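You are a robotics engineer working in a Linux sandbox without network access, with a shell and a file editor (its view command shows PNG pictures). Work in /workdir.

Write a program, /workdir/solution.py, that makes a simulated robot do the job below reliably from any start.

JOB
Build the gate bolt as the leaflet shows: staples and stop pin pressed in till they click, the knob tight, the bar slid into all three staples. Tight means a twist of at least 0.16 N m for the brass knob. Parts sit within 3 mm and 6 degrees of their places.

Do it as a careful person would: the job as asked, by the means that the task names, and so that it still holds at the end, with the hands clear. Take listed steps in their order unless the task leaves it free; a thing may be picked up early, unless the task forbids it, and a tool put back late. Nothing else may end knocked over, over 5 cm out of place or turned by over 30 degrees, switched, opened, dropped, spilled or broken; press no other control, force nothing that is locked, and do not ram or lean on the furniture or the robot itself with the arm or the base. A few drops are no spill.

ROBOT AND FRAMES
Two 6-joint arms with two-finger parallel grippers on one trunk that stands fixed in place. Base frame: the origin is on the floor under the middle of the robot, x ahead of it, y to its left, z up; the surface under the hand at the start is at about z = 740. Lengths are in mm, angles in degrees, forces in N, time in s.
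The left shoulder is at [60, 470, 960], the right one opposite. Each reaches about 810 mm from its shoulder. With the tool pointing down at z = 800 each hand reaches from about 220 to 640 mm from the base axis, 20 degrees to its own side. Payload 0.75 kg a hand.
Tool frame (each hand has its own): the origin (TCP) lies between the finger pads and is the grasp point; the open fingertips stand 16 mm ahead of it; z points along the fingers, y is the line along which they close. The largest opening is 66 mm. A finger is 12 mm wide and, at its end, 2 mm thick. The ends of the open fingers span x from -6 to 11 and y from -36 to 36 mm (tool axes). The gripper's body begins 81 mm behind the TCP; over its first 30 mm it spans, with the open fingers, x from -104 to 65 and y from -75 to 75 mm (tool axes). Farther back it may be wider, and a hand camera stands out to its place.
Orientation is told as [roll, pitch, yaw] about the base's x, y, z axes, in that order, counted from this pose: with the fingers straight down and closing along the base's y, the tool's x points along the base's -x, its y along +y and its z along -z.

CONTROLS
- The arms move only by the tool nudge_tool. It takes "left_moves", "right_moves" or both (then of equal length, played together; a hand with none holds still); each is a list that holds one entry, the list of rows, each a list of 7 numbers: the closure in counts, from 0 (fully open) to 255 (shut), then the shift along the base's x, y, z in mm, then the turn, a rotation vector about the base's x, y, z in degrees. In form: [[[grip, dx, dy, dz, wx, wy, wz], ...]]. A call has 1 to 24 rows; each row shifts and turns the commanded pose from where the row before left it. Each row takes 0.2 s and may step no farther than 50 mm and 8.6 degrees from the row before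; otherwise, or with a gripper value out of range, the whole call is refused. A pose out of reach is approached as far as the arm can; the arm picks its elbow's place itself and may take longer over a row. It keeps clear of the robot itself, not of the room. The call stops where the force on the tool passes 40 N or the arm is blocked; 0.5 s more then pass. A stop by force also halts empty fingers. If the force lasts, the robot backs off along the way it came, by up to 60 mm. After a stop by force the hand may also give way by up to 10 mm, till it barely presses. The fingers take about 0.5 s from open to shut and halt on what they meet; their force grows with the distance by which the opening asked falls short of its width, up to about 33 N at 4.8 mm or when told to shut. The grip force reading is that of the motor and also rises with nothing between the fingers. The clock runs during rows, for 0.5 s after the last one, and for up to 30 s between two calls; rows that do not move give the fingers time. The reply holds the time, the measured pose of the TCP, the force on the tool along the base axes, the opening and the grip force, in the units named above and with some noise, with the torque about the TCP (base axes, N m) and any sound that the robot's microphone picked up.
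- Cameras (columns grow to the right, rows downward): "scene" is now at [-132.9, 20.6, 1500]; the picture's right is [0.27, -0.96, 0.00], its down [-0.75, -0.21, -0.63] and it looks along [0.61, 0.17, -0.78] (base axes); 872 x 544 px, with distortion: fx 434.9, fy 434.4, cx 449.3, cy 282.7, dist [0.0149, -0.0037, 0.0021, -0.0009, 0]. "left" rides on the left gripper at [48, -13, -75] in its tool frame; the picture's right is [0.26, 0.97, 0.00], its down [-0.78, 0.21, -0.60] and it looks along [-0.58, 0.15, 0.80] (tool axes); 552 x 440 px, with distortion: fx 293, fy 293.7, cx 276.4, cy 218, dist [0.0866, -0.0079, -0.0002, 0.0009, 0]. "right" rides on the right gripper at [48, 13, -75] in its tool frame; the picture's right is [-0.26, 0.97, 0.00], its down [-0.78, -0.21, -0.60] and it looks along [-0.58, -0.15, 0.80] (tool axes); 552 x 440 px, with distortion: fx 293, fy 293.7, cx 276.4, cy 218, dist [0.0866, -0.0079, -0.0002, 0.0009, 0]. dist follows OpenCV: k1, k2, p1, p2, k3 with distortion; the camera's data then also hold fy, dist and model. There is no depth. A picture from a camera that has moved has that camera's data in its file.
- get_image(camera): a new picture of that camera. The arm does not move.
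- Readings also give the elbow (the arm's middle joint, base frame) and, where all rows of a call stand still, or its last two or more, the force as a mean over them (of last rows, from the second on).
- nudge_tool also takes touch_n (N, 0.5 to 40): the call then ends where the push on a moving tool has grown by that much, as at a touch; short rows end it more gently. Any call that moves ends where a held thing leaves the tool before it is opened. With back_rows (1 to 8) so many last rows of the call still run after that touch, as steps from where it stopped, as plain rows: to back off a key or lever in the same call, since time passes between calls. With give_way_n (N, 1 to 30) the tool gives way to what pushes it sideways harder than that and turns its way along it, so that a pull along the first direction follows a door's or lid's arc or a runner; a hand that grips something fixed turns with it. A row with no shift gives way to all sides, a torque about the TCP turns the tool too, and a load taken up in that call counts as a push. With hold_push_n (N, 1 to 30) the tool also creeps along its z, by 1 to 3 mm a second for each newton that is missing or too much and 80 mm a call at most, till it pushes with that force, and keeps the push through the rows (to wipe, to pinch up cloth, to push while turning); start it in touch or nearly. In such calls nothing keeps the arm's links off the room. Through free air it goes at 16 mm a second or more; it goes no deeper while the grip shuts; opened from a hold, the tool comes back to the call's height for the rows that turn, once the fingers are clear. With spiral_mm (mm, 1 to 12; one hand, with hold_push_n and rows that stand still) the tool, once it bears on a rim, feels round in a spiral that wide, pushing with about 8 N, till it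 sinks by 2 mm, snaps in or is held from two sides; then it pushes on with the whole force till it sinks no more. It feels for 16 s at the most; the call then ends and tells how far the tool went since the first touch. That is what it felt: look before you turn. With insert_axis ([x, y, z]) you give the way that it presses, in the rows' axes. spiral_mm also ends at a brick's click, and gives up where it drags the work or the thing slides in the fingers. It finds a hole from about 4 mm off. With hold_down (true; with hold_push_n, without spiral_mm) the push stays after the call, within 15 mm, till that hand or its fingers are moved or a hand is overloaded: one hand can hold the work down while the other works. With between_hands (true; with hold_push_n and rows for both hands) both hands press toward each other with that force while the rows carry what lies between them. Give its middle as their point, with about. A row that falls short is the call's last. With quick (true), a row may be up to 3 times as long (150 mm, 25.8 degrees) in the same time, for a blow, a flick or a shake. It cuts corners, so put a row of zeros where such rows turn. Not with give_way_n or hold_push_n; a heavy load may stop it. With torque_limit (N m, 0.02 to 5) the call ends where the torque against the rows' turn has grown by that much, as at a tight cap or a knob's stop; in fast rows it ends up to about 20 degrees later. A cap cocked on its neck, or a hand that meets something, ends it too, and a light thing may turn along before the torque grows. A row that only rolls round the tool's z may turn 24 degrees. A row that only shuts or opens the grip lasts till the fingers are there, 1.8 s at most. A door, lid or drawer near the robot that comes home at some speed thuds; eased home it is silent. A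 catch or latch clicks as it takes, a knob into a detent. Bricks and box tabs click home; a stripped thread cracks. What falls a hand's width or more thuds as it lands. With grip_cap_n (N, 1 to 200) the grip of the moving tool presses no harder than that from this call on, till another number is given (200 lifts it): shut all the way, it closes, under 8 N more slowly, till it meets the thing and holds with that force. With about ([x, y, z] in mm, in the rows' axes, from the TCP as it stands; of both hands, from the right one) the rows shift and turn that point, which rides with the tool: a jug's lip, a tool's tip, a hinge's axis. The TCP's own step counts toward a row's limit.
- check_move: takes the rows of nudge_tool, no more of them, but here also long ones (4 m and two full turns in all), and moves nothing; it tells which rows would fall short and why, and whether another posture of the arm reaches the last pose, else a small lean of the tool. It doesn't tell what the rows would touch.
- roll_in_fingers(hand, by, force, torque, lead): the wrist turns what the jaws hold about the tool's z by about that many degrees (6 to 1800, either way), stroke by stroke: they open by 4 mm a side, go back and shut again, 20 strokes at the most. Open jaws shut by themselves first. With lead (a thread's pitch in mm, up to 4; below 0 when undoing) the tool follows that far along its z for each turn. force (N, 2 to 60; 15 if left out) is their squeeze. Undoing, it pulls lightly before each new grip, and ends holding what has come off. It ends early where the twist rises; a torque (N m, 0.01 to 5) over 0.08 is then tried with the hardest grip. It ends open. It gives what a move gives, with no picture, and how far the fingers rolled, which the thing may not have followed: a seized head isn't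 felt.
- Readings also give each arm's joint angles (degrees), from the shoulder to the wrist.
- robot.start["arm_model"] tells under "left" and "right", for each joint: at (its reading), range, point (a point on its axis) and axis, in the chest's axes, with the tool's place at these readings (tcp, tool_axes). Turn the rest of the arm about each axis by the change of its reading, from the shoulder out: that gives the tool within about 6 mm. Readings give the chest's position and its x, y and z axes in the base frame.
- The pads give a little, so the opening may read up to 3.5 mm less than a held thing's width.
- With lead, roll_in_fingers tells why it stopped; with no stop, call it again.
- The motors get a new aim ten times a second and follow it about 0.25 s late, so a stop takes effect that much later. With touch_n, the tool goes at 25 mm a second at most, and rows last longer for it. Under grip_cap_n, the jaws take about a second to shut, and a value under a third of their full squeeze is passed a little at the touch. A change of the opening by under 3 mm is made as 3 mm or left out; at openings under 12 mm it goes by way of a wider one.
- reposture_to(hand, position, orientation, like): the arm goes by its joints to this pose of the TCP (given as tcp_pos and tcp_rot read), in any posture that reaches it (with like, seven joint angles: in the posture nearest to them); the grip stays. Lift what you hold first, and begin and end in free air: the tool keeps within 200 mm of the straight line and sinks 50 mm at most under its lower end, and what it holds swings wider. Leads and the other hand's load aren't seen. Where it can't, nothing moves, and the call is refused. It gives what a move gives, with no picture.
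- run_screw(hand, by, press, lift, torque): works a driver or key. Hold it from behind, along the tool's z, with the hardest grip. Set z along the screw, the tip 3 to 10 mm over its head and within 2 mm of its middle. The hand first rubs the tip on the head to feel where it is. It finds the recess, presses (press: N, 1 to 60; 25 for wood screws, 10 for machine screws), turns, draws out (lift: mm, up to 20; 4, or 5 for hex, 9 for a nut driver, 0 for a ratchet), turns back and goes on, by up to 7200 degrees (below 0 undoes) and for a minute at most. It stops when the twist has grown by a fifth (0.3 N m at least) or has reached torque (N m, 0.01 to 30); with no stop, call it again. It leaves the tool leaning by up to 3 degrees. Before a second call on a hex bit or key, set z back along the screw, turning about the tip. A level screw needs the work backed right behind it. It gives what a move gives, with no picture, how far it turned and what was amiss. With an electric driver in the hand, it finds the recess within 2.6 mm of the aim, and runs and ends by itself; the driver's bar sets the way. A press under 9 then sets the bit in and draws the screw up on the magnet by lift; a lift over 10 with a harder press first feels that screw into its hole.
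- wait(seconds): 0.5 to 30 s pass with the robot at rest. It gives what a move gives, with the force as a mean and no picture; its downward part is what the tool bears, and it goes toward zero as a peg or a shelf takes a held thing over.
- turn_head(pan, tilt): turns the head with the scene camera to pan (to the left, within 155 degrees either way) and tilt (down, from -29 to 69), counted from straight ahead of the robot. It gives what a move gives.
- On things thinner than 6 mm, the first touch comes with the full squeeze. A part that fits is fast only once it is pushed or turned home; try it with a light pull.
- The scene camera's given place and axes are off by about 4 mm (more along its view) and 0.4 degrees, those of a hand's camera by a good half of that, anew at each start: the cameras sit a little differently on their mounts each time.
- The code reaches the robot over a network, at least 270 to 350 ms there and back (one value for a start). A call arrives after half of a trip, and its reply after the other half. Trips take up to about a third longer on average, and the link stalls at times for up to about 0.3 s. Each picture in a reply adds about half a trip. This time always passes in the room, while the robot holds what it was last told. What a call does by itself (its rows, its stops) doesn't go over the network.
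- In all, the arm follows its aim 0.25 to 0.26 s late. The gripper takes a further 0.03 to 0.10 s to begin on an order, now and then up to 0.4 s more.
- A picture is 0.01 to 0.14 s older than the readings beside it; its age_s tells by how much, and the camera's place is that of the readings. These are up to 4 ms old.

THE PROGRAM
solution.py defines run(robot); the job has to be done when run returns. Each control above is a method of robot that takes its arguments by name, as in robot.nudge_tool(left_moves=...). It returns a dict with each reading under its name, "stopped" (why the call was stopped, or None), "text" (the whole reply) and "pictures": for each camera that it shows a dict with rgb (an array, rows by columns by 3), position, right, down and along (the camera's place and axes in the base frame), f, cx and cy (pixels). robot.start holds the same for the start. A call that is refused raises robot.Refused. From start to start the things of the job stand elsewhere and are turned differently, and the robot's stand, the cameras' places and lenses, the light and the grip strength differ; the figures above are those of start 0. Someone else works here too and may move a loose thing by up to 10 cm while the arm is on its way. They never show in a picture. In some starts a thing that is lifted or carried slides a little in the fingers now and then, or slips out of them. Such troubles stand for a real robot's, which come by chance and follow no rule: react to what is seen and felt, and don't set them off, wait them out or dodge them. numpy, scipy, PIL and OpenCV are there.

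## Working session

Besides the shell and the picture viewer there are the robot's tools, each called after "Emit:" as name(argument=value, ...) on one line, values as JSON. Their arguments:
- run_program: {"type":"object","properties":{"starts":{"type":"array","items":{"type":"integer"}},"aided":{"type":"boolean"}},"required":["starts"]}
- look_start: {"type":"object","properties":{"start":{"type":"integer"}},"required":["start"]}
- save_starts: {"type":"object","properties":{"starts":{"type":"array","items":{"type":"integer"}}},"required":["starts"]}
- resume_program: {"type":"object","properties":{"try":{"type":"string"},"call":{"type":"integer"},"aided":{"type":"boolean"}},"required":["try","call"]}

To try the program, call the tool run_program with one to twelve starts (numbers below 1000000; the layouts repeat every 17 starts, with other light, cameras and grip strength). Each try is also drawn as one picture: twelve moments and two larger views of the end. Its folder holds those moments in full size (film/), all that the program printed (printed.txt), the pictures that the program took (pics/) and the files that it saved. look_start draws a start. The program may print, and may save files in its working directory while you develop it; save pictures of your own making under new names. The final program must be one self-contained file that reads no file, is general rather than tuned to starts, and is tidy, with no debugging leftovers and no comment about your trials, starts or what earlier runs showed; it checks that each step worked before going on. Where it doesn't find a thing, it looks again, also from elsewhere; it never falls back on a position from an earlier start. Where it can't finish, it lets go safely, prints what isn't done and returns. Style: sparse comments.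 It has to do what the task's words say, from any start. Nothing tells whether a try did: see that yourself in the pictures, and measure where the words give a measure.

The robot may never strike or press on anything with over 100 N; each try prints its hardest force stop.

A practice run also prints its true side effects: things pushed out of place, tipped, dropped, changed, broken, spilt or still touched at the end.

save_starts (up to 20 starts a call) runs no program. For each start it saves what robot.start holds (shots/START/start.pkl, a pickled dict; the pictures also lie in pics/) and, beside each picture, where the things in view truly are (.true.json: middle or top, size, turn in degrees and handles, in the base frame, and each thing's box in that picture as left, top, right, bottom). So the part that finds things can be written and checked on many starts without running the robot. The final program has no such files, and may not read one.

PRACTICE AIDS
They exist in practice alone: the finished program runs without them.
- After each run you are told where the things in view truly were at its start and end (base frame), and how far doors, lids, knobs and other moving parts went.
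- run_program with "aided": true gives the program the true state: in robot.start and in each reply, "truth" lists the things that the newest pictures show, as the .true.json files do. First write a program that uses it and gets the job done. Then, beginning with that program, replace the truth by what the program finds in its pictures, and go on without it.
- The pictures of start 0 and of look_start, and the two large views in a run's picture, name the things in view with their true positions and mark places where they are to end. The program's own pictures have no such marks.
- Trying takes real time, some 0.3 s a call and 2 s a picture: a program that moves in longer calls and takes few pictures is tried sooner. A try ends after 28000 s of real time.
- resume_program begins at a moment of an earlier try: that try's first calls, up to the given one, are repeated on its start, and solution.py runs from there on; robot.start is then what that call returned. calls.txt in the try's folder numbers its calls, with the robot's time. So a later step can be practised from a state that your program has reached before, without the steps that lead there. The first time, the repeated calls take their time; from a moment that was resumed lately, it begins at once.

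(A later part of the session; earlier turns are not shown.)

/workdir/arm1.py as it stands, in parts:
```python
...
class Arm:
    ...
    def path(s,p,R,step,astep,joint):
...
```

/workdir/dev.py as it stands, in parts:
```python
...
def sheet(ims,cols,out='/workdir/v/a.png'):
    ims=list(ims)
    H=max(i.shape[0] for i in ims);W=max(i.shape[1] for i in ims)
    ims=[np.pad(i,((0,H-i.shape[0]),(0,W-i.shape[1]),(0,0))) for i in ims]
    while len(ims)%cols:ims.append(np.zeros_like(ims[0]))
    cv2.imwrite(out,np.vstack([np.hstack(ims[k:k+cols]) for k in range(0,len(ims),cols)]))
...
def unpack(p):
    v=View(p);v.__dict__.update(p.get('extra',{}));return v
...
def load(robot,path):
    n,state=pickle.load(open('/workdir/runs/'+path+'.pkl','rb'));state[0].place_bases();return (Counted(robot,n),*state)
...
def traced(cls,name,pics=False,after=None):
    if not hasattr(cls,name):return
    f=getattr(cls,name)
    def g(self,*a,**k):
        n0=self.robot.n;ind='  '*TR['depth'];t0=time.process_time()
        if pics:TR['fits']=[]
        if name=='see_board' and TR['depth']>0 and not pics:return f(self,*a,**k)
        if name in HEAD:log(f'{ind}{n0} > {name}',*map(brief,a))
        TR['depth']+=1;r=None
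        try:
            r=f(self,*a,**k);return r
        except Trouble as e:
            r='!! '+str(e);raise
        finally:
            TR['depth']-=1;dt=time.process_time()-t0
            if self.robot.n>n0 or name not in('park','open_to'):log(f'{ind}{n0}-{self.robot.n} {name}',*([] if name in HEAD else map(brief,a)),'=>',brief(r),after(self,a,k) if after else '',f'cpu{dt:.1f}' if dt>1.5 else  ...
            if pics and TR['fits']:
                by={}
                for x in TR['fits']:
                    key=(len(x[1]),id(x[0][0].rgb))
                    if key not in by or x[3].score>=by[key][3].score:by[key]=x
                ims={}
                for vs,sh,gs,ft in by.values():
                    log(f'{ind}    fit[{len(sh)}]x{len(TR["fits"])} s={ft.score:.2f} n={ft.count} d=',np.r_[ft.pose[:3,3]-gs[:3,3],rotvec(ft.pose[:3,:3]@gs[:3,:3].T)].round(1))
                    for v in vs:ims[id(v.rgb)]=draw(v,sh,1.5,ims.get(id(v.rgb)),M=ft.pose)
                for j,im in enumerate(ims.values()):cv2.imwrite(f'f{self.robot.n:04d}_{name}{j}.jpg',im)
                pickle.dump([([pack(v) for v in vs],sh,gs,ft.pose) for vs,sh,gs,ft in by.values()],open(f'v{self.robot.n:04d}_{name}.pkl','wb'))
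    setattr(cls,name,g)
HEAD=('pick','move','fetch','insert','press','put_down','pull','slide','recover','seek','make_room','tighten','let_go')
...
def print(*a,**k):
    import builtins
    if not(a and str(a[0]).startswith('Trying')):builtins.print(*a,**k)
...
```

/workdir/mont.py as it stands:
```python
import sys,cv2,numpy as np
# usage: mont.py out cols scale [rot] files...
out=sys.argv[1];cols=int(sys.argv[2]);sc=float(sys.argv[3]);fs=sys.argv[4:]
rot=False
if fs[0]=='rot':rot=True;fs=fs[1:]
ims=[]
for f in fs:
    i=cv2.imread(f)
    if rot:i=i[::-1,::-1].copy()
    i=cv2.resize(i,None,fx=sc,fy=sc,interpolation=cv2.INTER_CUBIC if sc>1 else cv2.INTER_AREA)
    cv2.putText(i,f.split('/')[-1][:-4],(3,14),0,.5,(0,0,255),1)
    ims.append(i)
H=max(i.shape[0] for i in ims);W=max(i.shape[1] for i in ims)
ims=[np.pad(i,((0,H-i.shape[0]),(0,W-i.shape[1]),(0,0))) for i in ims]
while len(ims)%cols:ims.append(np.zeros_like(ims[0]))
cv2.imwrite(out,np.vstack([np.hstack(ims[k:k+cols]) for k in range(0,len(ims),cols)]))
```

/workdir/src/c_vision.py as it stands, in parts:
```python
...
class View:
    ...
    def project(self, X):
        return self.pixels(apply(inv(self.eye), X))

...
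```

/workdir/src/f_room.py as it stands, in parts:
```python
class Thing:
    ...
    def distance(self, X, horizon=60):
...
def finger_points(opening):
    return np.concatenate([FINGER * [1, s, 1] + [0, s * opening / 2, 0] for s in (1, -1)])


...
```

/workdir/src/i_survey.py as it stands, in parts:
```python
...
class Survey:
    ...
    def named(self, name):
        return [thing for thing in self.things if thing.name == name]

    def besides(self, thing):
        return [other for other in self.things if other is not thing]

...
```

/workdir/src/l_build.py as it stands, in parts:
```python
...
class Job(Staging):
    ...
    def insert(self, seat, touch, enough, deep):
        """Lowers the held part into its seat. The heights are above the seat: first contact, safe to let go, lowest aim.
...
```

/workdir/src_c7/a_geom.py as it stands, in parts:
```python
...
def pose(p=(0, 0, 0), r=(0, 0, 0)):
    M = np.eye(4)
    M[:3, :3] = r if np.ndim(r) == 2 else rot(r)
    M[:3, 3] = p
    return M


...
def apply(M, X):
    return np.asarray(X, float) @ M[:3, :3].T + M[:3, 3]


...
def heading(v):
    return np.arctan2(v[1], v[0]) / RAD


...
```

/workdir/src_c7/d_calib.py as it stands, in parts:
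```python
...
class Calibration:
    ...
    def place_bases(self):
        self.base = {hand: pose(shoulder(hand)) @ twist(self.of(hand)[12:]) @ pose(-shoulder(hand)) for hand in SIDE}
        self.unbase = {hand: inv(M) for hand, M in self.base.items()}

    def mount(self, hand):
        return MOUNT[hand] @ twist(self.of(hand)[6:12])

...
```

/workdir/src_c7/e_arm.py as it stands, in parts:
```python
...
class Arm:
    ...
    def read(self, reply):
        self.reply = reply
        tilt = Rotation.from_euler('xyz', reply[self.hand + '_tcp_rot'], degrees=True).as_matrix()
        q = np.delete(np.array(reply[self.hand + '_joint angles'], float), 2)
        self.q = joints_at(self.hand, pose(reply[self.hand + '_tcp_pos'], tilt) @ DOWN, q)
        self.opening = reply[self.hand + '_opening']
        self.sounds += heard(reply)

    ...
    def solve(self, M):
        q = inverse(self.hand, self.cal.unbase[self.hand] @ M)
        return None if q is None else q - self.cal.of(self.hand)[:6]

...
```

```bash
cd /workdir && W=190 ./L 040_start9 'open_to|travel|send|settle' | sed -n '/start_the_bar/,/TROUBLE/p' | head -60
```

```text
##### start_the_bar 438 t 954.2 real 401 cpu 46
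=== ck start_the_bar 438
438 > fetch bar[317 352 746] (@[-163. 0. 11.]) 
  438-443 examine bar[317 352 746] => bar[305 353 748] 
      fit[4]x13 s=0.52 n=394 d= [-1.2 -2.1 -4.2 0.3 14.2 1.8]
      fit[5]x13 s=0.84 n=469 d= [ -0.1 0.6 2.1 -0.9 -47. 1.7]
      fit[3]x13 s=0.97 n=368 d= [ 1.9 -0.7 -0.6 -0.2 -5.2 1.8]
  443 > move bar[305 353 748] (grip(z[ 0. 0. -1.],o32,w1.00),grip(z[ 0. 0. -1.],o32,w1.00),grip(z[-0.17 0. -0.98],o32,w0.86))
    443-443 plan_move bar[305 353 748] (grip(z[ 0. 0. -1.],o32,w1.00),grip(z[ 0. 0. -1.],o32,w1.00),grip(z[-0.17 0. -0.98],o32,w0.86)) () => (left,grip(z[ 0. -1. 0.03],o25,w0.35),@[ 0. -4.6 
    443 > pick left bar[305 353 748] grip(z[ 0. -1. 0.03],o25,w0.35) @[ 0. -4.6 11.8]
      446-446 confirm View bar[305 352 748] 
          fit[3]x1 s=0.93 n=191 d= [ 0.3 -0.5 -0.2 0. 0. -0. ]
      447-451 lower @[305.2 348.6 763.4] => 0.29 miss [-0.8 0.6 -0.3 0.2 0.3 -0.2] F[-0.4, -0.7, 0.5] 
    443-454 pick 
    454 > put_down left @[295. 352. 740.]
      456-459 lower @[299.8 348.6 762.2] => -0.33 miss [-1.4 0. 0.9 0.4 0.4 -0. ] F[1.7, 0.0, -4.1] 
    454-461 put_down 
  443-461 move => True cpu3.0
  461-466 examine bar[295 352 746] => bar[283 331 749] 
      fit[4]x13 s=0.69 n=423 d= [-13.1 -1.4 1.5 -0.1 33.8 -0.1]
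      fit[5]x13 s=0.69 n=520 d= [ 0.7 1.8 2.2 -0.9 -46.5 1.9]
      fit[3]x13 s=0.87 n=414 d= [ 1.7 0.2 -0.5 0.1 2.2 2. ]
  466 > move bar[283 331 749] (grip(z[ 0. 0. -1.],o32,w1.00),grip(z[ 0. 0. -1.],o32,w1.00),grip(z[-0.17 0. -0.98],o32,w0.86))
    466-466 plan_move bar[283 331 749] (grip(z[ 0. 0. -1.],o32,w1.00),grip(z[ 0. 0. -1.],o32,w1.00),grip(z[-0.17 0. -0.98],o32,w0.86)) () => (left,grip(z[0. 1. 0.04],o25,w0.35),@[ 0. 4.6 11.
    466 > pick left bar[283 331 749] grip(z[0. 1. 0.04],o25,w0.35) @[ 0. 4.6 11.8]
      469-469 confirm View bar[284 331 749] 
          fit[3]x1 s=0.79 n=188 d= [ 0.6 -0.4 0.1 0. 0. -0. ]
      470-474 lower @[283.8 334.2 764.1] => -0.33 miss [-0.1 0.1 0.3 0. 0.4 -0.1] F[1.8, -2.5, -0.1] 
    466-476 pick 
    476 > put_down left @[317. 330. 740.]
      479-483 lower @[322.5 326.6 763. ] => -0.08 miss [-1.2 0.6 -0.8 0.1 0.9 0.1] F[-1.0, 0.2, -2.7] 
    476-485 put_down 
  466-485 move => True cpu3.8
  485-490 examine bar[317 330 746] => bar[304 308 748] 
      fit[4]x13 s=0.70 n=409 d= [ 2.9 1.2 1.8 -0.6 -34.7 1.7]
      fit[5]x13 s=0.97 n=585 d= [ 2.3 3.7 2.4 -1. -52.7 1.7]
      fit[3]x13 s=0.98 n=391 d= [ 2.1 2.1 -0.7 -0.1 -6.7 1.8]
  490 > move bar[304 308 748] (grip(z[ 0. 0. -1.],o32,w1.00),grip(z[ 0. 0. -1.],o32,w1.00),grip(z[-0.17 0. -0.98],o32,w0.86))
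    490-490 plan_move bar[304 308 748] (grip(z[ 0. 0. -1.],o32,w1.00),grip(z[ 0. 0. -1.],o32,w1.00),grip(z[-0.17 0. -0.98],o32,w0.86)) () => (left,grip(z[0. 0.99 0.13],o26,w0.34),@[ 0. 5. 11
    490 > pick left bar[304 308 748] grip(z[0. 0.99 0.13],o26,w0.34) @[ 0. 5. 11.8]
      494-494 confirm View bar[305 309 749] 
          fit[3]x1 s=0.96 n=186 d= [ 0.3 0.3 0.1 0.1 0. -0. ]
      496-501 lower @[304.7 312. 764.5] => -0.31 miss [-0.1 0. 0.3 0.1 -0.1 -0. ] F[-0.4, 0.6, -0.3] 
    490-503 pick 
    503 > put_down left @[317. 308. 740.]
      505-509 lower @[322.5 311.5 763.4] => -0.02 miss [-0.1 -0.4 -0.1 -0.4 0.4 0.2] F[-3.8, 1.3, -2.3] 
    503-511 put_down 
  490-511 move => True cpu4.4
  511-516 examine bar[317 308 746] => bar[303 317 748] 
      fit[4]x13 s=0.63 n=444 d= [-1.1 -7.8 0.7 0.6 34.4 1.8]
      fit[5]x13 s=0.66 n=533 d= [ 0.8 -6.4 1.7 -0.8 -45.5 1.8]
      fit[3]x13 s=0.87 n=416 d= [ 0.7 -12.2 -0.9 -0. -0.1 1.9]
  516 > move bar[303 317 748] (grip(z[ 0. 0. -1.],o32,w1.00),grip(z[ 0. 0. -1.],o32,w1.00),grip(z[-0.17 0. -0.98],o32,w0.86))
    516-516 plan_move bar[303 317 748] (grip(z[ 0. 0. -1.],o32,w1.00),grip(z[ 0. 0. -1.],o32,w1.00),grip(z[-0.17 0. -0.98],o32,w0.86)) () => (left,grip(z[-0. 1. -0.],o24,w0.35),@[-0. 4.5 11.
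    516 > pick left bar[303 317 748] grip(z[-0. 1. -0.],o24,w0.35) @[-0. 4.5 11.7]
      519-519 confirm View bar[303 314 748] 
          fit[3]x1 s=0.87 n=189 d= [ 0.2 -2.7 -0.2 0. 0. -0. ]
      520-525 lower @[302.9 310.6 763.2] => -0.87 miss [ 1. 0.1 0.8 -0. -0.1 0.1] F[1.0, -1.4, -0.6] 
    516-528 pick 
    528 > put_down left @[317. 308. 740.]
```

```bash
cd /workdir && W=190 ./L 040_start11 'open_to|send' | sed -n '/press_the_stop_pin/,/TROUBLE 1114/p' | head -70
```

```text
##### press_the_stop_pin_in 1042 t 2281.1 real 1008 cpu 77
=== ck press_the_stop_pin_in 1042
1042 > fetch pin[302 -96 748] 
    1042-1043 travel @[305.7 -72.5 850.4] q[62. 44. 68. 15. 52. 75.] t2285.0 
    1044-1045 travel @[351.8 -54.3 830.4] q[48. 59. 51. 45. 73. 52.] t2288.2 
  1042-1046 examine pin[302 -96 748] => pin[302 -96 749] 
      fit[5]x18 s=0.31 n=132 d= [ 2.1 -2.1 -0.2 -0.1 -0.1 -14. ]
      fit[2]x18 s=0.76 n=93 d= [ 0.4 -1.3 0.5 0. 0. -24.1]
  1046 > move pin[302 -96 749] (grip(z[ 0.77 0. -0.64],o32,w1.00),grip(z[ 0.77 0. -0.64],o24,w0.80))
    1046-1046 plan_move pin[302 -96 749] (grip(z[ 0.77 0. -0.64],o32,w1.00),grip(z[ 0.77 0. -0.64],o24,w0.80)) () => (right,grip(z[1. 0. 0.],o32,w1.00),@[-3. 0. 8.],@[405. -22. 740.]) cpu1.7
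    1046 > pick right pin[302 -96 749] grip(z[1. 0. 0.],o32,w1.00) @[-3. 0. 8.]
        1046-1048 travel @[ 250. 480. 1050.] q[ 2. -33. 123. -5. 91. -5.] t2297.9 
      1049-1051 travel @[301.6 -97.6 797.7] q[56. 32. 97. 1. 51. -7.] t2306.2 
      1052-1052 confirm View pin[302 -96 748] 
          fit[2]x1 s=0.68 n=47 d= [-0.8 0.1 -0. -0. 0. 0.8]
      1052-1053 settle @[300.8 -97.5 773.7] 1.50 3 miss [-1.3 0.4 1.4 -0.1 -0. 0.5] F[3.5, 4.7, -1.8] 
      1053-1057 lower @[300.8 -97.5 760.7] => -0.67 miss [-0.1 -0.1 0.6 -0.3 -0.3 -0.1] F[0.3, -0.9, -0.5] 
      1057-1057 settle @[300.8 -97.5 759.7] 1.00 0.80 miss [-0.1 -0.1 -0.4 -0.3 -0.3 -0.1] F[0.3, -0.9, -0.5] 
    1046-1059 pick 
    1059 > put_down right @[405. -22. 740.]
      1059-1060 travel @[403.6 -22. 784.6] q[53. 57. 51. 0. 72. 50.] t2323.0 
      1060-1062 settle @[403.6 -22. 764.6] 2 2 miss [ 0.2 -0.4 -0.3 -0.3 -0.2 0.2] F[1.5, 3.6, -2.0] 
      1062-1069 lower @[403.6 -22. 759.6] => 0.18 miss [ 0. -1. -1.3 -0.3 -0.2 0. ] F[-6.4, -8.3, 1.3] 
    1059-1071 put_down 
  1046-1071 move => True cpu2.3
      1071-1073 travel @[ 250. -480. 1050.] q[ -1. -34. 123. 1. 89. -5.] t2348.3 
    1073-1074 travel @[408.7 1.8 850. ] q[46. 44. 66. 18. 59. 61.] t2353.8 
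    1075-1076 travel @[382.7 -22.8 850.4] q[ 61. 43. 68. -14. 53. 120.] t2357.2 
  1071-1077 examine pin[405 -22 748] => pin[406 -21 748] 
      fit[5]x18 s=0.31 n=149 d= [ 0.9 -0.5 -0.2 -0. 0. -10.6]
      fit[2]x18 s=0.89 n=93 d= [ 0.8 0.8 0.2 -0. 0. 0.2]
  1077 > pick left pin[406 -21 748] grip(z[ 0.77 0. -0.64],o32,w1.00) @[-3. 0. 8.]
    1078-1080 travel @[388.7 -21.3 794.3] q[ 69. 50. 72. -55. 51. -85.] t2370.7 
    1081-1081 confirm View pin[406 -21 748] 
        fit[2]x1 s=0.91 n=59 d= [ 0.3 -0. -0.1 -0. 0. -0.1]
    1081-1084 settle @[389.1 -21.2 770.3] 1.50 3 miss [ 0. -0.9 -0. -0.1 0. -0.1] F[-2.0, 5.7, 0.3] 
    1084-1090 lower @[389.1 -21.2 757.3] => 2.27 miss [-0.3 1.4 -2.5 0.4 0.2 0.1] F[-3.5, 9.0, 0.8] 
  1077-1090 pick => !! something is in the way of the fingers 
1042-1090 fetch => !! something is in the way of the fingers cpu4.0
TROUBLE 1090 press_the_stop_pin_in something is in the way of the fingers
1090 > recover
  1090 > let_go left
  1090-1093 let_go 
  1093 > let_go right
  1093-1094 let_go 
      1094-1096 travel @[ 250. 480. 1050.] q[ 2. -30. 118. -7. 96. -1.] t2401.2 
  1094-1097 review 
      fit[47]x13 s=0.89 n=151 d= [-0.9 -0.1 0.1 0. -0. 0.1]
      fit[9]x13 s=1.00 n=133 d= [-0. -0.1 -0.2 0. 0. -0.5]
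      fit[6]x13 s=0.98 n=150 d= [ 1.8 -0.3 -0.1 0. 0. -2.5]
  1097 > seek
  1097-1097 seek 
1090-1097 recover 
1097 > fetch pin[406 -21 748] 
    1098-1099 travel @[409.9 2.6 850.1] q[46. 44. 67. 18. 58. 61.] t2409.5 
    1100-1101 travel @[387.3 -33.1 850.5] q[ 64. 52. 50. -21. 70. 152.] t2414.2 
  1097-1102 examine pin[406 -21 748] => pin[406 -21 748] 
      fit[5]x18 s=0.30 n=149 d= [ 1.4 -0.2 -0.1 -0. -0.1 -16.9]
      fit[2]x18 s=0.83 n=95 d= [ -0.1 -3.4 -0.1 -0. 0. -24.9]
  1102 > pick left pin[406 -21 748] grip(z[ 0.77 0. -0.64],o32,w1.00) @[-3. 0. 8.]
    1103-1106 travel @[388.8 -21.4 794.1] q[ 69. 50. 72. -55. 51. -85.] t2429.6 
    1107-1107 confirm View pin[406 -22 748] 
        fit[2]x1 s=0.92 n=60 d= [ 0.4 -0.2 -0. -0. 0. 0.3]
    1107-1108 settle @[389.2 -21.7 770.1] 1.50 3 miss [-0.4 -0.5 0.9 0. -0. -0.3] F[-1.2, 3.8, -0.7] 
    1108-1114 lower @[389.2 -21.7 757.1] => 2.23 miss [-0.4 1. -2.2 0.3 0.4 0.2] F[0.7, 0.7, -1.2] 
  1102-1114 pick => !! something is in the way of the fingers 
1097-1114 fetch => !! something is in the way of the fingers 
TROUBLE 1114 press_the_stop_pin_in something is in the way of the fingers
TROUBLE 1140 press_the_stop_pin_in something is in the way of the fingers
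1140 > recover
```

```bash
cd /workdir && ls runs/040_start11/film | head -20; sed -n '1085,1092p' runs/040_start11/calls.txt | cut -c1-400; python3 mont.py v/a.png 2 0.9 runs/040_start11/f1081_confirm0.jpg runs/040_start11/f1077_examine0.jpg; grep -n 'lower' runs/040_start11/log.txt | tail -5 | cut -c1-150
```

```text
00_0s.png
01_92s.png
02_195s.png
03_306s.png
04_592s.png
05_897s.png
06_1170s.png
07_1600s.png
08_2017s.png
09_2354s.png
10_2516s.png
11_2632s.png
1085 2378.3 s nudge_tool
1086 2380.0 s nudge_tool
1087 2381.6 s nudge_tool
1088 2383.2 s nudge_tool
1089 2385.0 s nudge_tool
1090 2386.2 s nudge_tool
1091 2387.6 s nudge_tool
1092 2389.3 s nudge_tool
1007:    1084-1090 lower @[389.1 -21.2 757.3] => 2.27 miss [-0.3  1.4 -2.5  0.4  0.2  0.1] F[-3.5, 9.0, 0.8] 
1039:    1108-1114 lower @[389.2 -21.7 757.1] => 2.23 miss [-0.4  1.  -2.2  0.3  0.4  0.2] F[0.7, 0.7, -1.2] 
1071:    1133-1140 lower @[389.2 -21.4 757.2] => 1.90 miss [-0.5  1.6 -1.9  0.5  0.2  0.5] F[-1.3, 4.3, 0.0] 
1103:    1159-1166 lower @[389.1 -21.5 757.2] => 2.47 miss [-0.7  1.5 -2.4  0.8  0.2  0.3] F[-0.4, 1.5, -0.8] 
1135:    1185-1191 lower @[389.1 -21.3 757.1] => 2.32 miss [-0.3  1.1 -2.1  0.3  0.   0.3] F[-2.0, 3.5, -1.5] 
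```

View /workdir/v/a.png

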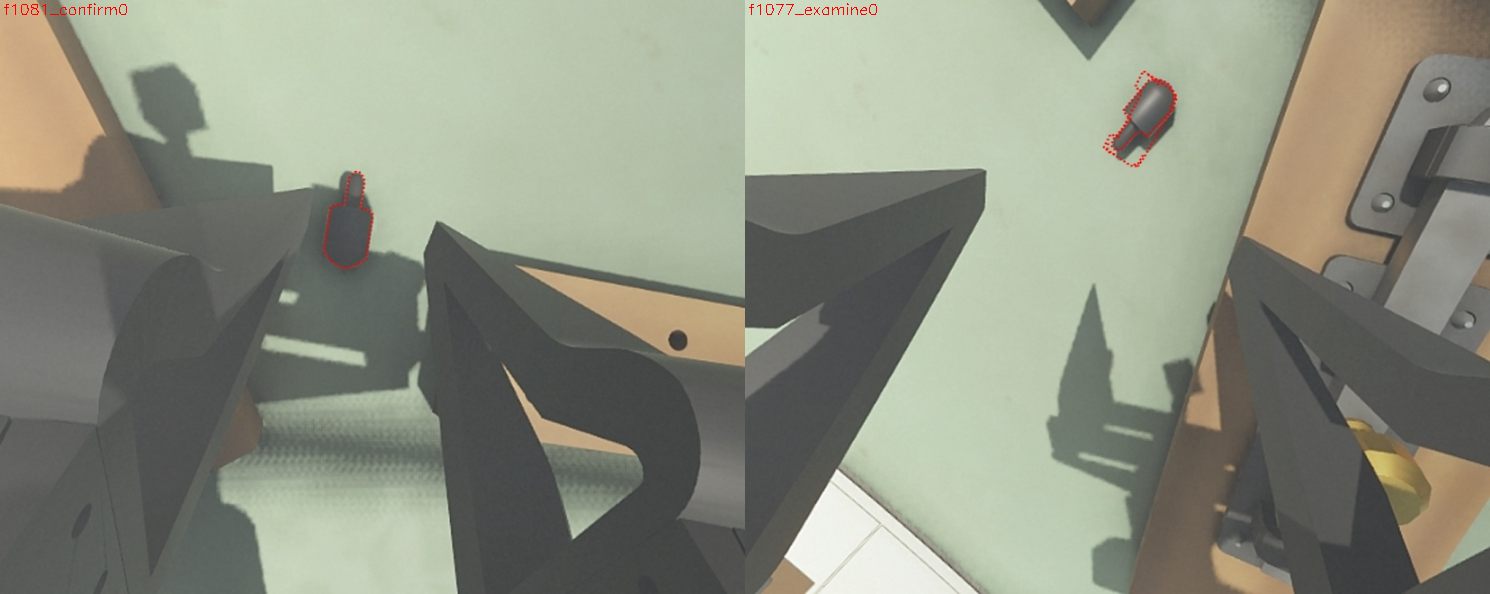

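```bash
cd /workdir && cat > /tmp/a.py <<'E'
import sys;sys.path.insert(0,'/workdir')
from dev import *
job=pickle.load(open('runs/040_start11/ck_end.pkl','rb'));job.cal.place_bases()
pin=job.named('pin')[0];G=pin.pose@pin.mount[0].pose
print(pin.centre,apply(G,TIP),G[:3,:3])
for nm,X in(('body',BODY),('fing',finger_points(32))):
    Y=apply(G,X)
    k=np.argmin(Y[:,2]);print(nm,'table',Y[k],X[k])
    for t in job.besides(pin):
        d=[t.distance(y[None]) for y in Y];k=np.argmin(d)
        if d[k]<50:print(nm,t.name,round(d[k],1),Y[k],X[k])
print(job.cal.x[:18],job.left.solve(G))
for t in job.things:print(t.name,t.centre)
E
python3 /tmp/a.py; ls runs/040_start11/pics | tail -3; head -c 1500 runs/040_start11/printed.txt
```

```text
[406.25 -21.31 747.97] [402.2  -21.32 745.97] [[ 0.77  0.    0.64]
 [ 0.   -1.    0.  ]
 [ 0.64  0.   -0.77]]
body table [247.67   5.28 762.86] [-104.  -27.  -96.]
body robot 49.4 [237.39   5.25 775.12] [-104.  -27. -112.]
body board 15.6 [336.52  53.52 806.15] [ -8. -75. -72.]
body rack 35.9 [324.66 -96.51 795.9 ] [-24.  75. -72.]
body bar 16.2 [324.26  53.49 795.87] [-24. -75. -72.]
fing table [398.4   -3.33 742.82] [ -1.4 -18.   16.2]
fing board 1.2 [351.06  17.03 770.19] [-20.04 -38.48 -35.16]
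fing rack 7.3 [351.27 -59.93 770.21] [-20.04  38.48 -35.16]
fing bar 37.5 [339.23  22.12 777.04] [-24.7 -43.6 -48. ]
[-1.39 -0.24  0.26  5.33 -1.48  1.75  1.49  0.87 -1.64  0.07  0.   -0.06 -0.13  0.83 -0.28 -0.13 -0.04  0.1 ] [ 69.29  56.65  67.34 -55.24  52.63 -82.92]
robot [101.5   0.  800. ]
leaflet [775.12 153.79 877.5 ]
board [425.95 127.4  766.79]
rack [ 368.64 -183.9   752.13]
rest [372.42 386.73 746.66]
bar [408.82 115.38 779.59]
knob [423.12 124.53 797.69]
pin [406.25 -21.31 747.97]
916_left.png
918_left.json
918_left.png
GAVE UP press the stop pin in something is in the way of the fingers
```

```bash
cd /workdir && cat > /tmp/a.py <<'E'
import sys;sys.path.insert(0,'/workdir')
from dev import *
ims=[]
for f in sorted(glob.glob('runs/040_start9/v*_examine.pkl')):
    d=pickle.load(open(f,'rb'));vs,sh,gs,P=d[-1]
    if abs(np.ptp(sh[0][0][:,0]))<150 or sh[0][1]=='wood':continue
    P=max(d,key=lambda x:len(x[1])==3)[3]
    for p in vs:
        v=unpack(p);e=apply(inv(P),v.eye[:3,3])
        if abs(e[2])/norm(e)>.3:
            uv=v.project(apply(P,[(0,0,0)]))[0];im=cv2.resize(cv2.getRectSubPix(np.ascontiguousarray(v.rgb[:,:,::-1]),(240,240),tuple(map(float,uv))),(300,300))
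            cv2.putText(im,f'{f[-16:-12]} {heading(P[:,0]):.0f} side{np.cross(P[:3,0],v.eye[:3,3]-P[:3,3])[2]:.0f}',(3,14),0,.5,(0,0,255));ims.append(im)
print(len(ims));sheet(ims[:15],5)
E
python3 /tmp/a.py
```

```text
30
```

View /workdir/v/a.png

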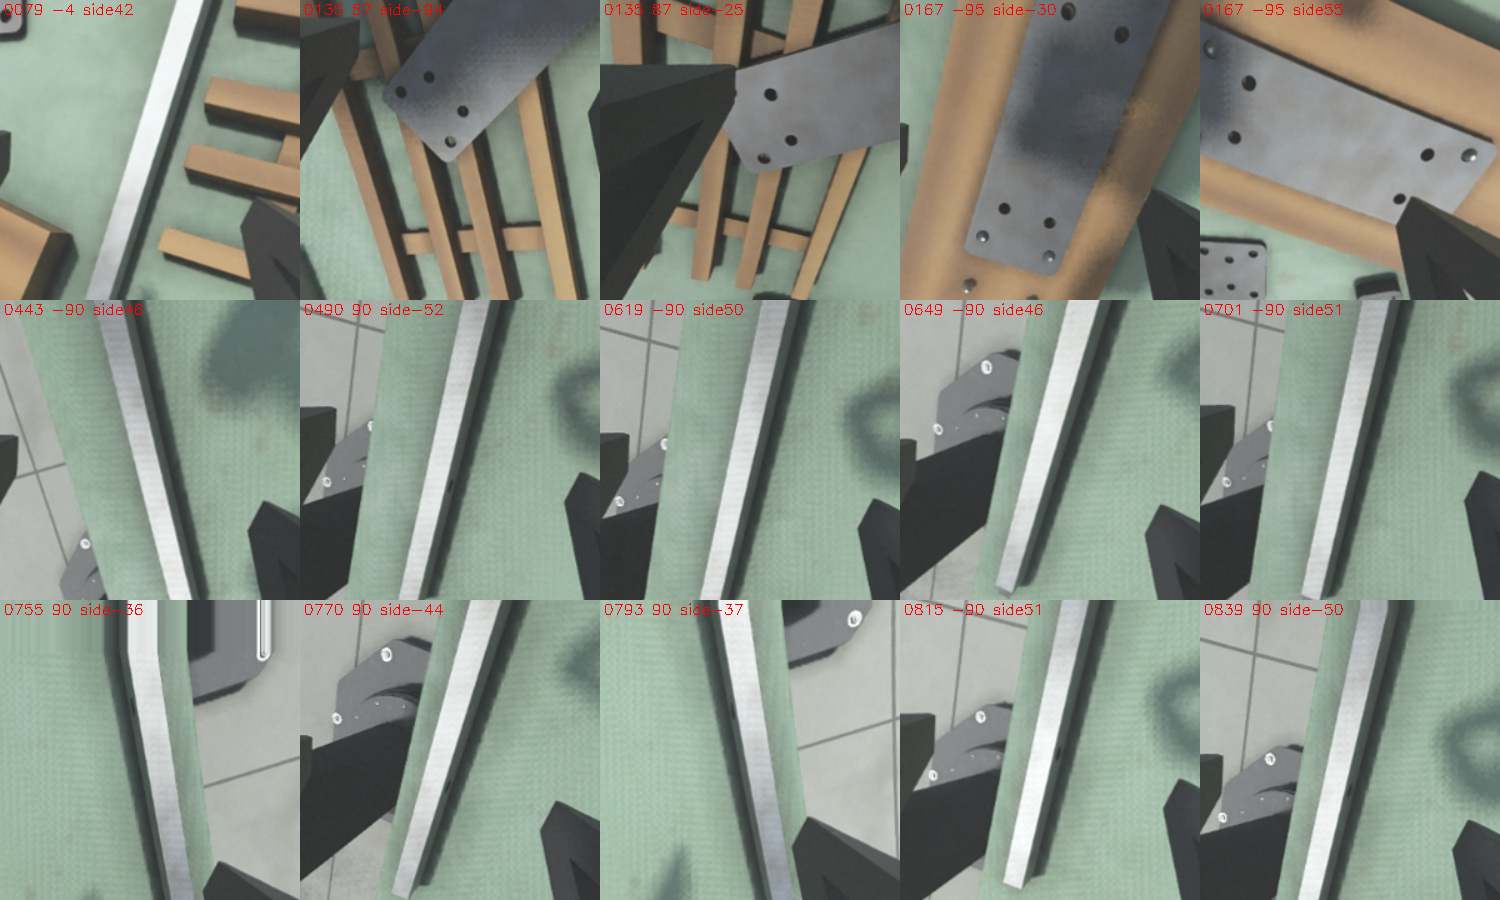

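```bash
cd /workdir
cat > /tmp/a.py <<'E'
import sys;sys.path.insert(0,'/workdir')
from dev import *
for f in sorted(glob.glob('runs/040_start*/ck_end.pkl')):
    job=pickle.load(open(f,'rb'));T=job.table;H=T[:,:2].astype(np.float32)
    print(f[5:16],job.builder.hand,T.min(0)[:2],T.max(0)[:2],[round(cv2.pointPolygonTest(H,(300.,float(y)),True)) for y in(-600,-300,0,300,600)])
E
python3 /tmp/a.py; W=190 ./L 040_start2 'open_to|send|travel' | sed -n '1,/TROUBLE/p' | tail -22;  W=190 ./L 040_start8 'open_to|send|travel' | grep -B12 -A22 TROUBLE | grep -v settle
```

```text
040_start1/ left [ 258. -548.] [850. 620.] [-52, 42, 42, 42, 13]
040_start11 left [ 250. -504.] [850. 656.] [-99, 50, 47, 43, 32]
040_start12 left [ 258. -404.] [850. 756.] [-199, 42, 42, 40, 36]
040_start2/ left [ 250. -600.] [850. 560.] [0, 50, 50, 49, -40]

##### find_the_board 0 t 0.0 real 0 cpu 0
=== ck find_the_board 0
  6-6 sight_mark View board[559 -38 759] => True 
      fit[16]x4 s=0.91 n=213 d= [-1.1 -0.9 3.5 -2. 0.8 -1.1]
  10-10 sight_mark View board[562 -35 759] => True 
      fit[16]x1 s=0.97 n=245 d= [-0.5 8.4 -4.5 1.5 1.4 1.5]
  13-13 sight_mark View board[562 -35 759] => False 
      fit[16]x20 s=0.08 n=215 d= [ -0.8 4.9 24.5 -11.2 2. -4.3]
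  15-15 sight_mark View board[562 -35 759] => False 
      fit[16]x20 s=0.12 n=255 d= [ 5.9 -20.6 -23.2 5. 0.6 -3.8]
  17-17 sight_mark View board[562 -35 759] => False 
      fit[16]x20 s=0.11 n=242 d= [ 8.7 -16.3 -23.7 5.6 -0.1 -2.5]
4-17 calibrate left 6 => !! the left camera does not see the board as expected cpu3.2
TROUBLE 17 find_the_board the left camera does not see the board as expected

##### lay_the_keeper_plate_on_its_pegs 193 t 472.4 real 198 cpu 29
=== ck lay_the_keeper_plate_on_its_pegs 193
193 > fetch keeper plate[467 347 748] (@[102. 0. 0.],@[102. 0. 0.]) (@[102. 0. 0.],@[102. 0. 0.])
  193-197 examine keeper plate[467 347 748] => keeper plate[466 347 752] 
      fit[6]x6 s=0.87 n=433 d= [ 0.1 0.4 -0.1 0.1 0.2 0.1]
      fit[7]x6 s=0.84 n=347 d= [ 1.7 -0. -4.3 -3. 15.5 -2.9]
  197 > pick left keeper plate[466 347 752] grip(z[ 0. 0. -1.],o66,w1.00) @[0. 0. 0.]
    199-199 confirm View keeper plate[466 347 752] => !! the keeper plate has moved 
        fit[7]x1 s=0.06 n=259 d= [-0.3 -0.1 0. 0. 0. 5.1]
  197-199 pick => !! the keeper plate has moved 
193-199 fetch => !! the keeper plate has moved 
TROUBLE 199 lay_the_keeper_plate_on_its_pegs the keeper plate has moved
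199 > recover
  199 > let_go left
  199-202 let_go 
  202 > let_go right
  202-203 let_go 
  203-205 review 
      fit[25]x13 s=0.90 n=237 d= [ 0.1 0.2 0. 0. -0. -1.3]
      fit[9]x13 s=1.00 n=130 d= [ 0. -0.2 -0.1 0. 0. 0.1]
      fit[6]x13 s=0.98 n=124 d= [ 1.4 0.1 0. -0. -0.1 -0. ]
  205 > seek
  205-205 seek 
199-205 recover 
205 > fetch keeper plate[466 347 752] (@[102. 0. 0.],@[102. 0. 0.]) (@[102. 0. 0.],@[102. 0. 0.])
  205-209 examine keeper plate[466 347 752] 
      fit[6]x6 s=0.89 n=296 d= [ 0.1 -0. 0.3 0. 0.1 0. ]
      fit[7]x6 s=0.19 n=355 d= [ 0.4 4.4 -0.2 1.1 -10.3 9.3]
  209 > seek
    211-215 examine keeper plate[484 446 742] => keeper plate[483 445 742] 
        fit[7]x3 s=0.83 n=352 d= [-1.3 -0.9 -0.5 -1.2 -0.4 7. ]
  209-215 seek 
  215 > pick left keeper plate[483 445 742] grip(z[ 0. 0. -1.],o66,w1.00) @[0. 0. 0.]
    218-218 confirm View keeper plate[483 445 742] Traceback (most recent call last):
  File "/tmp/a.py", line 4, in <module>
    job=pickle.load(open(f,'rb'));T=job.table;H=T[:,:2].astype(np.float32)
AttributeError: 'Job' object has no attribute 'g'
```

```bash
cd /workdir && sed -i 's/^    setattr(cls,name,g)/    g.__name__=name;setattr(cls,name,g)/' dev.py && python3 mont.py v/a.png 3 0.6 runs/040_start2/f0010_sight*.jpg runs/040_start2/f0013_sight*.jpg runs/040_start2/f0015_sight*.jpg;  W=190 ./L 040_start2 'open_to|send|travel' | sed -n '/TROUBLE/,/find_the_parts/p' | head -14
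```

```text
TROUBLE 17 find_the_board the left camera does not see the board as expected
17 > recover
  17 > let_go left
  17-18 let_go 
  18 > let_go right
  18-19 let_go 
      23-23 sight_mark View board[530 39 759] => True 
          fit[16]x4 s=0.93 n=250 d= [-2.6 -0.9 -2. 0. -1.3 -1.3]
      26-26 sight_mark View board[530 37 759] => True 
          fit[16]x1 s=0.96 n=260 d= [-1.8 -1.2 1.2 0.3 0.2 0.1]
      29-29 sight_mark View board[529 38 759] => True 
          fit[16]x1 s=0.99 n=238 d= [-0.4 -1.2 1. -0. 0.1 0.1]
    21-29 calibrate left 2 
  19-29 review 
```

View /workdir/v/a.png

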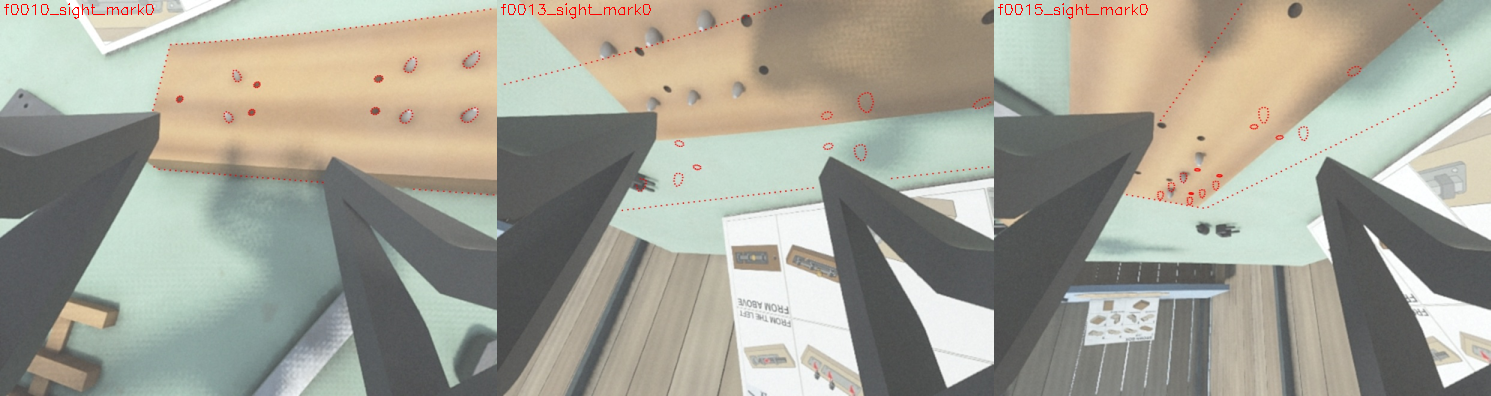

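```bash
cd /workdir && cat /tmp/sim.py; cat > /tmp/ed.py <<'E'
def sub(f,a,b,n=1):
    p='/workdir/src/'+f if not f.startswith('/') else f
    s=open(p).read();assert a in s,(f,a[:70]);open(p,'w').write(s.replace(a,b) if n==0 else s.replace(a,b,n))
E
```

```text
exec(open('/tmp/maps.py').read().split("if __name__")[0])
from multiprocessing import Pool
import dev
class R:
    n=0
    class Refused(Exception):pass
class Dry(Job):
    def __init__(s,things):
        s.cal=Calibration();s.robot=R;s.lost=[];s.L=[];s.random=np.random.default_rng(0)
        s.arms=s.left,s.right=[Arm.__new__(Arm) for h in SIDE]
        for a,h in zip(s.arms,SIDE):a.hand=h;a.cal=s.cal;a.robot=R;a.part=None;a.q=np.zeros(6)
        s.things=[t if t is ROBOT else Thing(t.name,t.shape).at(t.pose) if t.name=='leaflet' else KINDS[t.name].at(t.pose) for t in things if t.name!='robot']+[ROBOT];s.board=s.named('board')[0];s.builder=s.left;s.track=[]
    def locate(s,p):pass
    def calibrate(s,*a):pass
    def pick(s,arm,part,grip,landing):arm.part=part;s.things.remove(part);s.L.append(f"{arm.hand[0]}:{part.name[:3]}{grip.weight:.1f}")
    def put_down(s,arm,place):arm.part.pose=place@arm.part.lying;s.things.append(arm.part);s.L[-1]+='>'
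    def pull(s,p):
        s.L.append(f'PULL{p.hand[0]}{abs(p.way):.0f}');c,a=p.track[-1];e=s.random.normal()*.03*abs(p.way)/100;a2=a*np.exp(1j*e);s.track.append(s.board.at(s.board.pose));s.board.pose=s.board_at(c+(a-a2)*p.peg,a2).pose
    def dry(s):
        s.choose_builder();s.L.append(s.builder.hand.upper());s.bring_board();s.img=plan_img(s.things,.42,s.track,str(s.n))
        s.L.append(f'B{s.board.pose[:2,3].round()}{heading(s.board.pose[:,0]):.0f}')
        def do(part,seats):
            m=max([0]+[o[0] for o in s.seatings(part,seats)]);seat=s.fetch(part,seats);s.L[-1]+=f'({m:.0f})';s.board.reshape(s.board.shape+placed(part.shape,seat))
        for n,x in(('back plate',-10),('keeper plate',102)):do(s.named(n)[0],[shift(x)@turn(z=y) for y in(0,180)])
        for x in STAPLE_X:
            seats=[shift(x,0,5)@turn(z=y) for y in(0,180)]
            do(min(s.named('staple'),key=lambda part:norm(part.centre-shoulder(s.builder.hand))+300*(not s.plan_mount(part,s.seatings(part,seats)))),seats)
        sh=s.board.shape;do(s.named('bar')[0],[shift(-163,0,11)]);s.board.reshape(sh+placed(BAR,shift(20,0,11)))
        do(s.named('knob')[0],[shift(2,0,17)@turn(z=y) for y in range(0,360,15)])
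        do(s.named('pin')[0],[shift(PIN_X)@turn(z=y) for y in range(0,360,15)])
dev.log=lambda *a:None
def world2(s):
    W=pickle.load(open('/tmp/worlds.pkl','rb'))[s]
    if s==6:W=W+[u for u in map(from_truth,world(6)) if u]
    for t in W:
        if t.name=='board' and abs(wrap(heading(t.pose[:,0])-HEADS[s]))>90:t.pose=t.pose@turn(z=180)
    if s!=6:
        things,out,T=data(s)
        for name in LEANING:
            if (s,name)==(0,'back plate'):continue
            vs=[unpack(o[2]) for o in out if o[0]==name];th=KINDS[name].at([t for t in things if t.name==name][0].pose)
            M=search(vs,th,[t for t in things if t.name=="rest" and t.distance(apply(th.pose,th.skin))<15]).pose
            t=[t for t in W if t.name==name][0];M[:2,3]+=(t.centre-th.at(M).centre)[:2];t.pose=M
    return W
def f(s):
    p=f'/tmp/w{s}.pkl'
    if not os.path.exists(p):pickle.dump(world2(s),open(p,'wb'))
    d=Dry(pickle.load(open(p,'rb')));d.n=s;d.img=plan_img(d.things,.42);t0=time.time()
    try:d.dry()
    except Trouble as e:d.L.append('!! '+str(e))
    return f'{s} {time.time()-t0:.0f}s '+' '.join(d.L),d.img
if __name__=='__main__':
    with Pool(2) as P:Rs=P.map(f,[int(a) for a in sys.argv[1:]] or range(17),1)
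    print('\n'.join(r[0] for r in Rs));sheet([r[1] for r in Rs],3)
```

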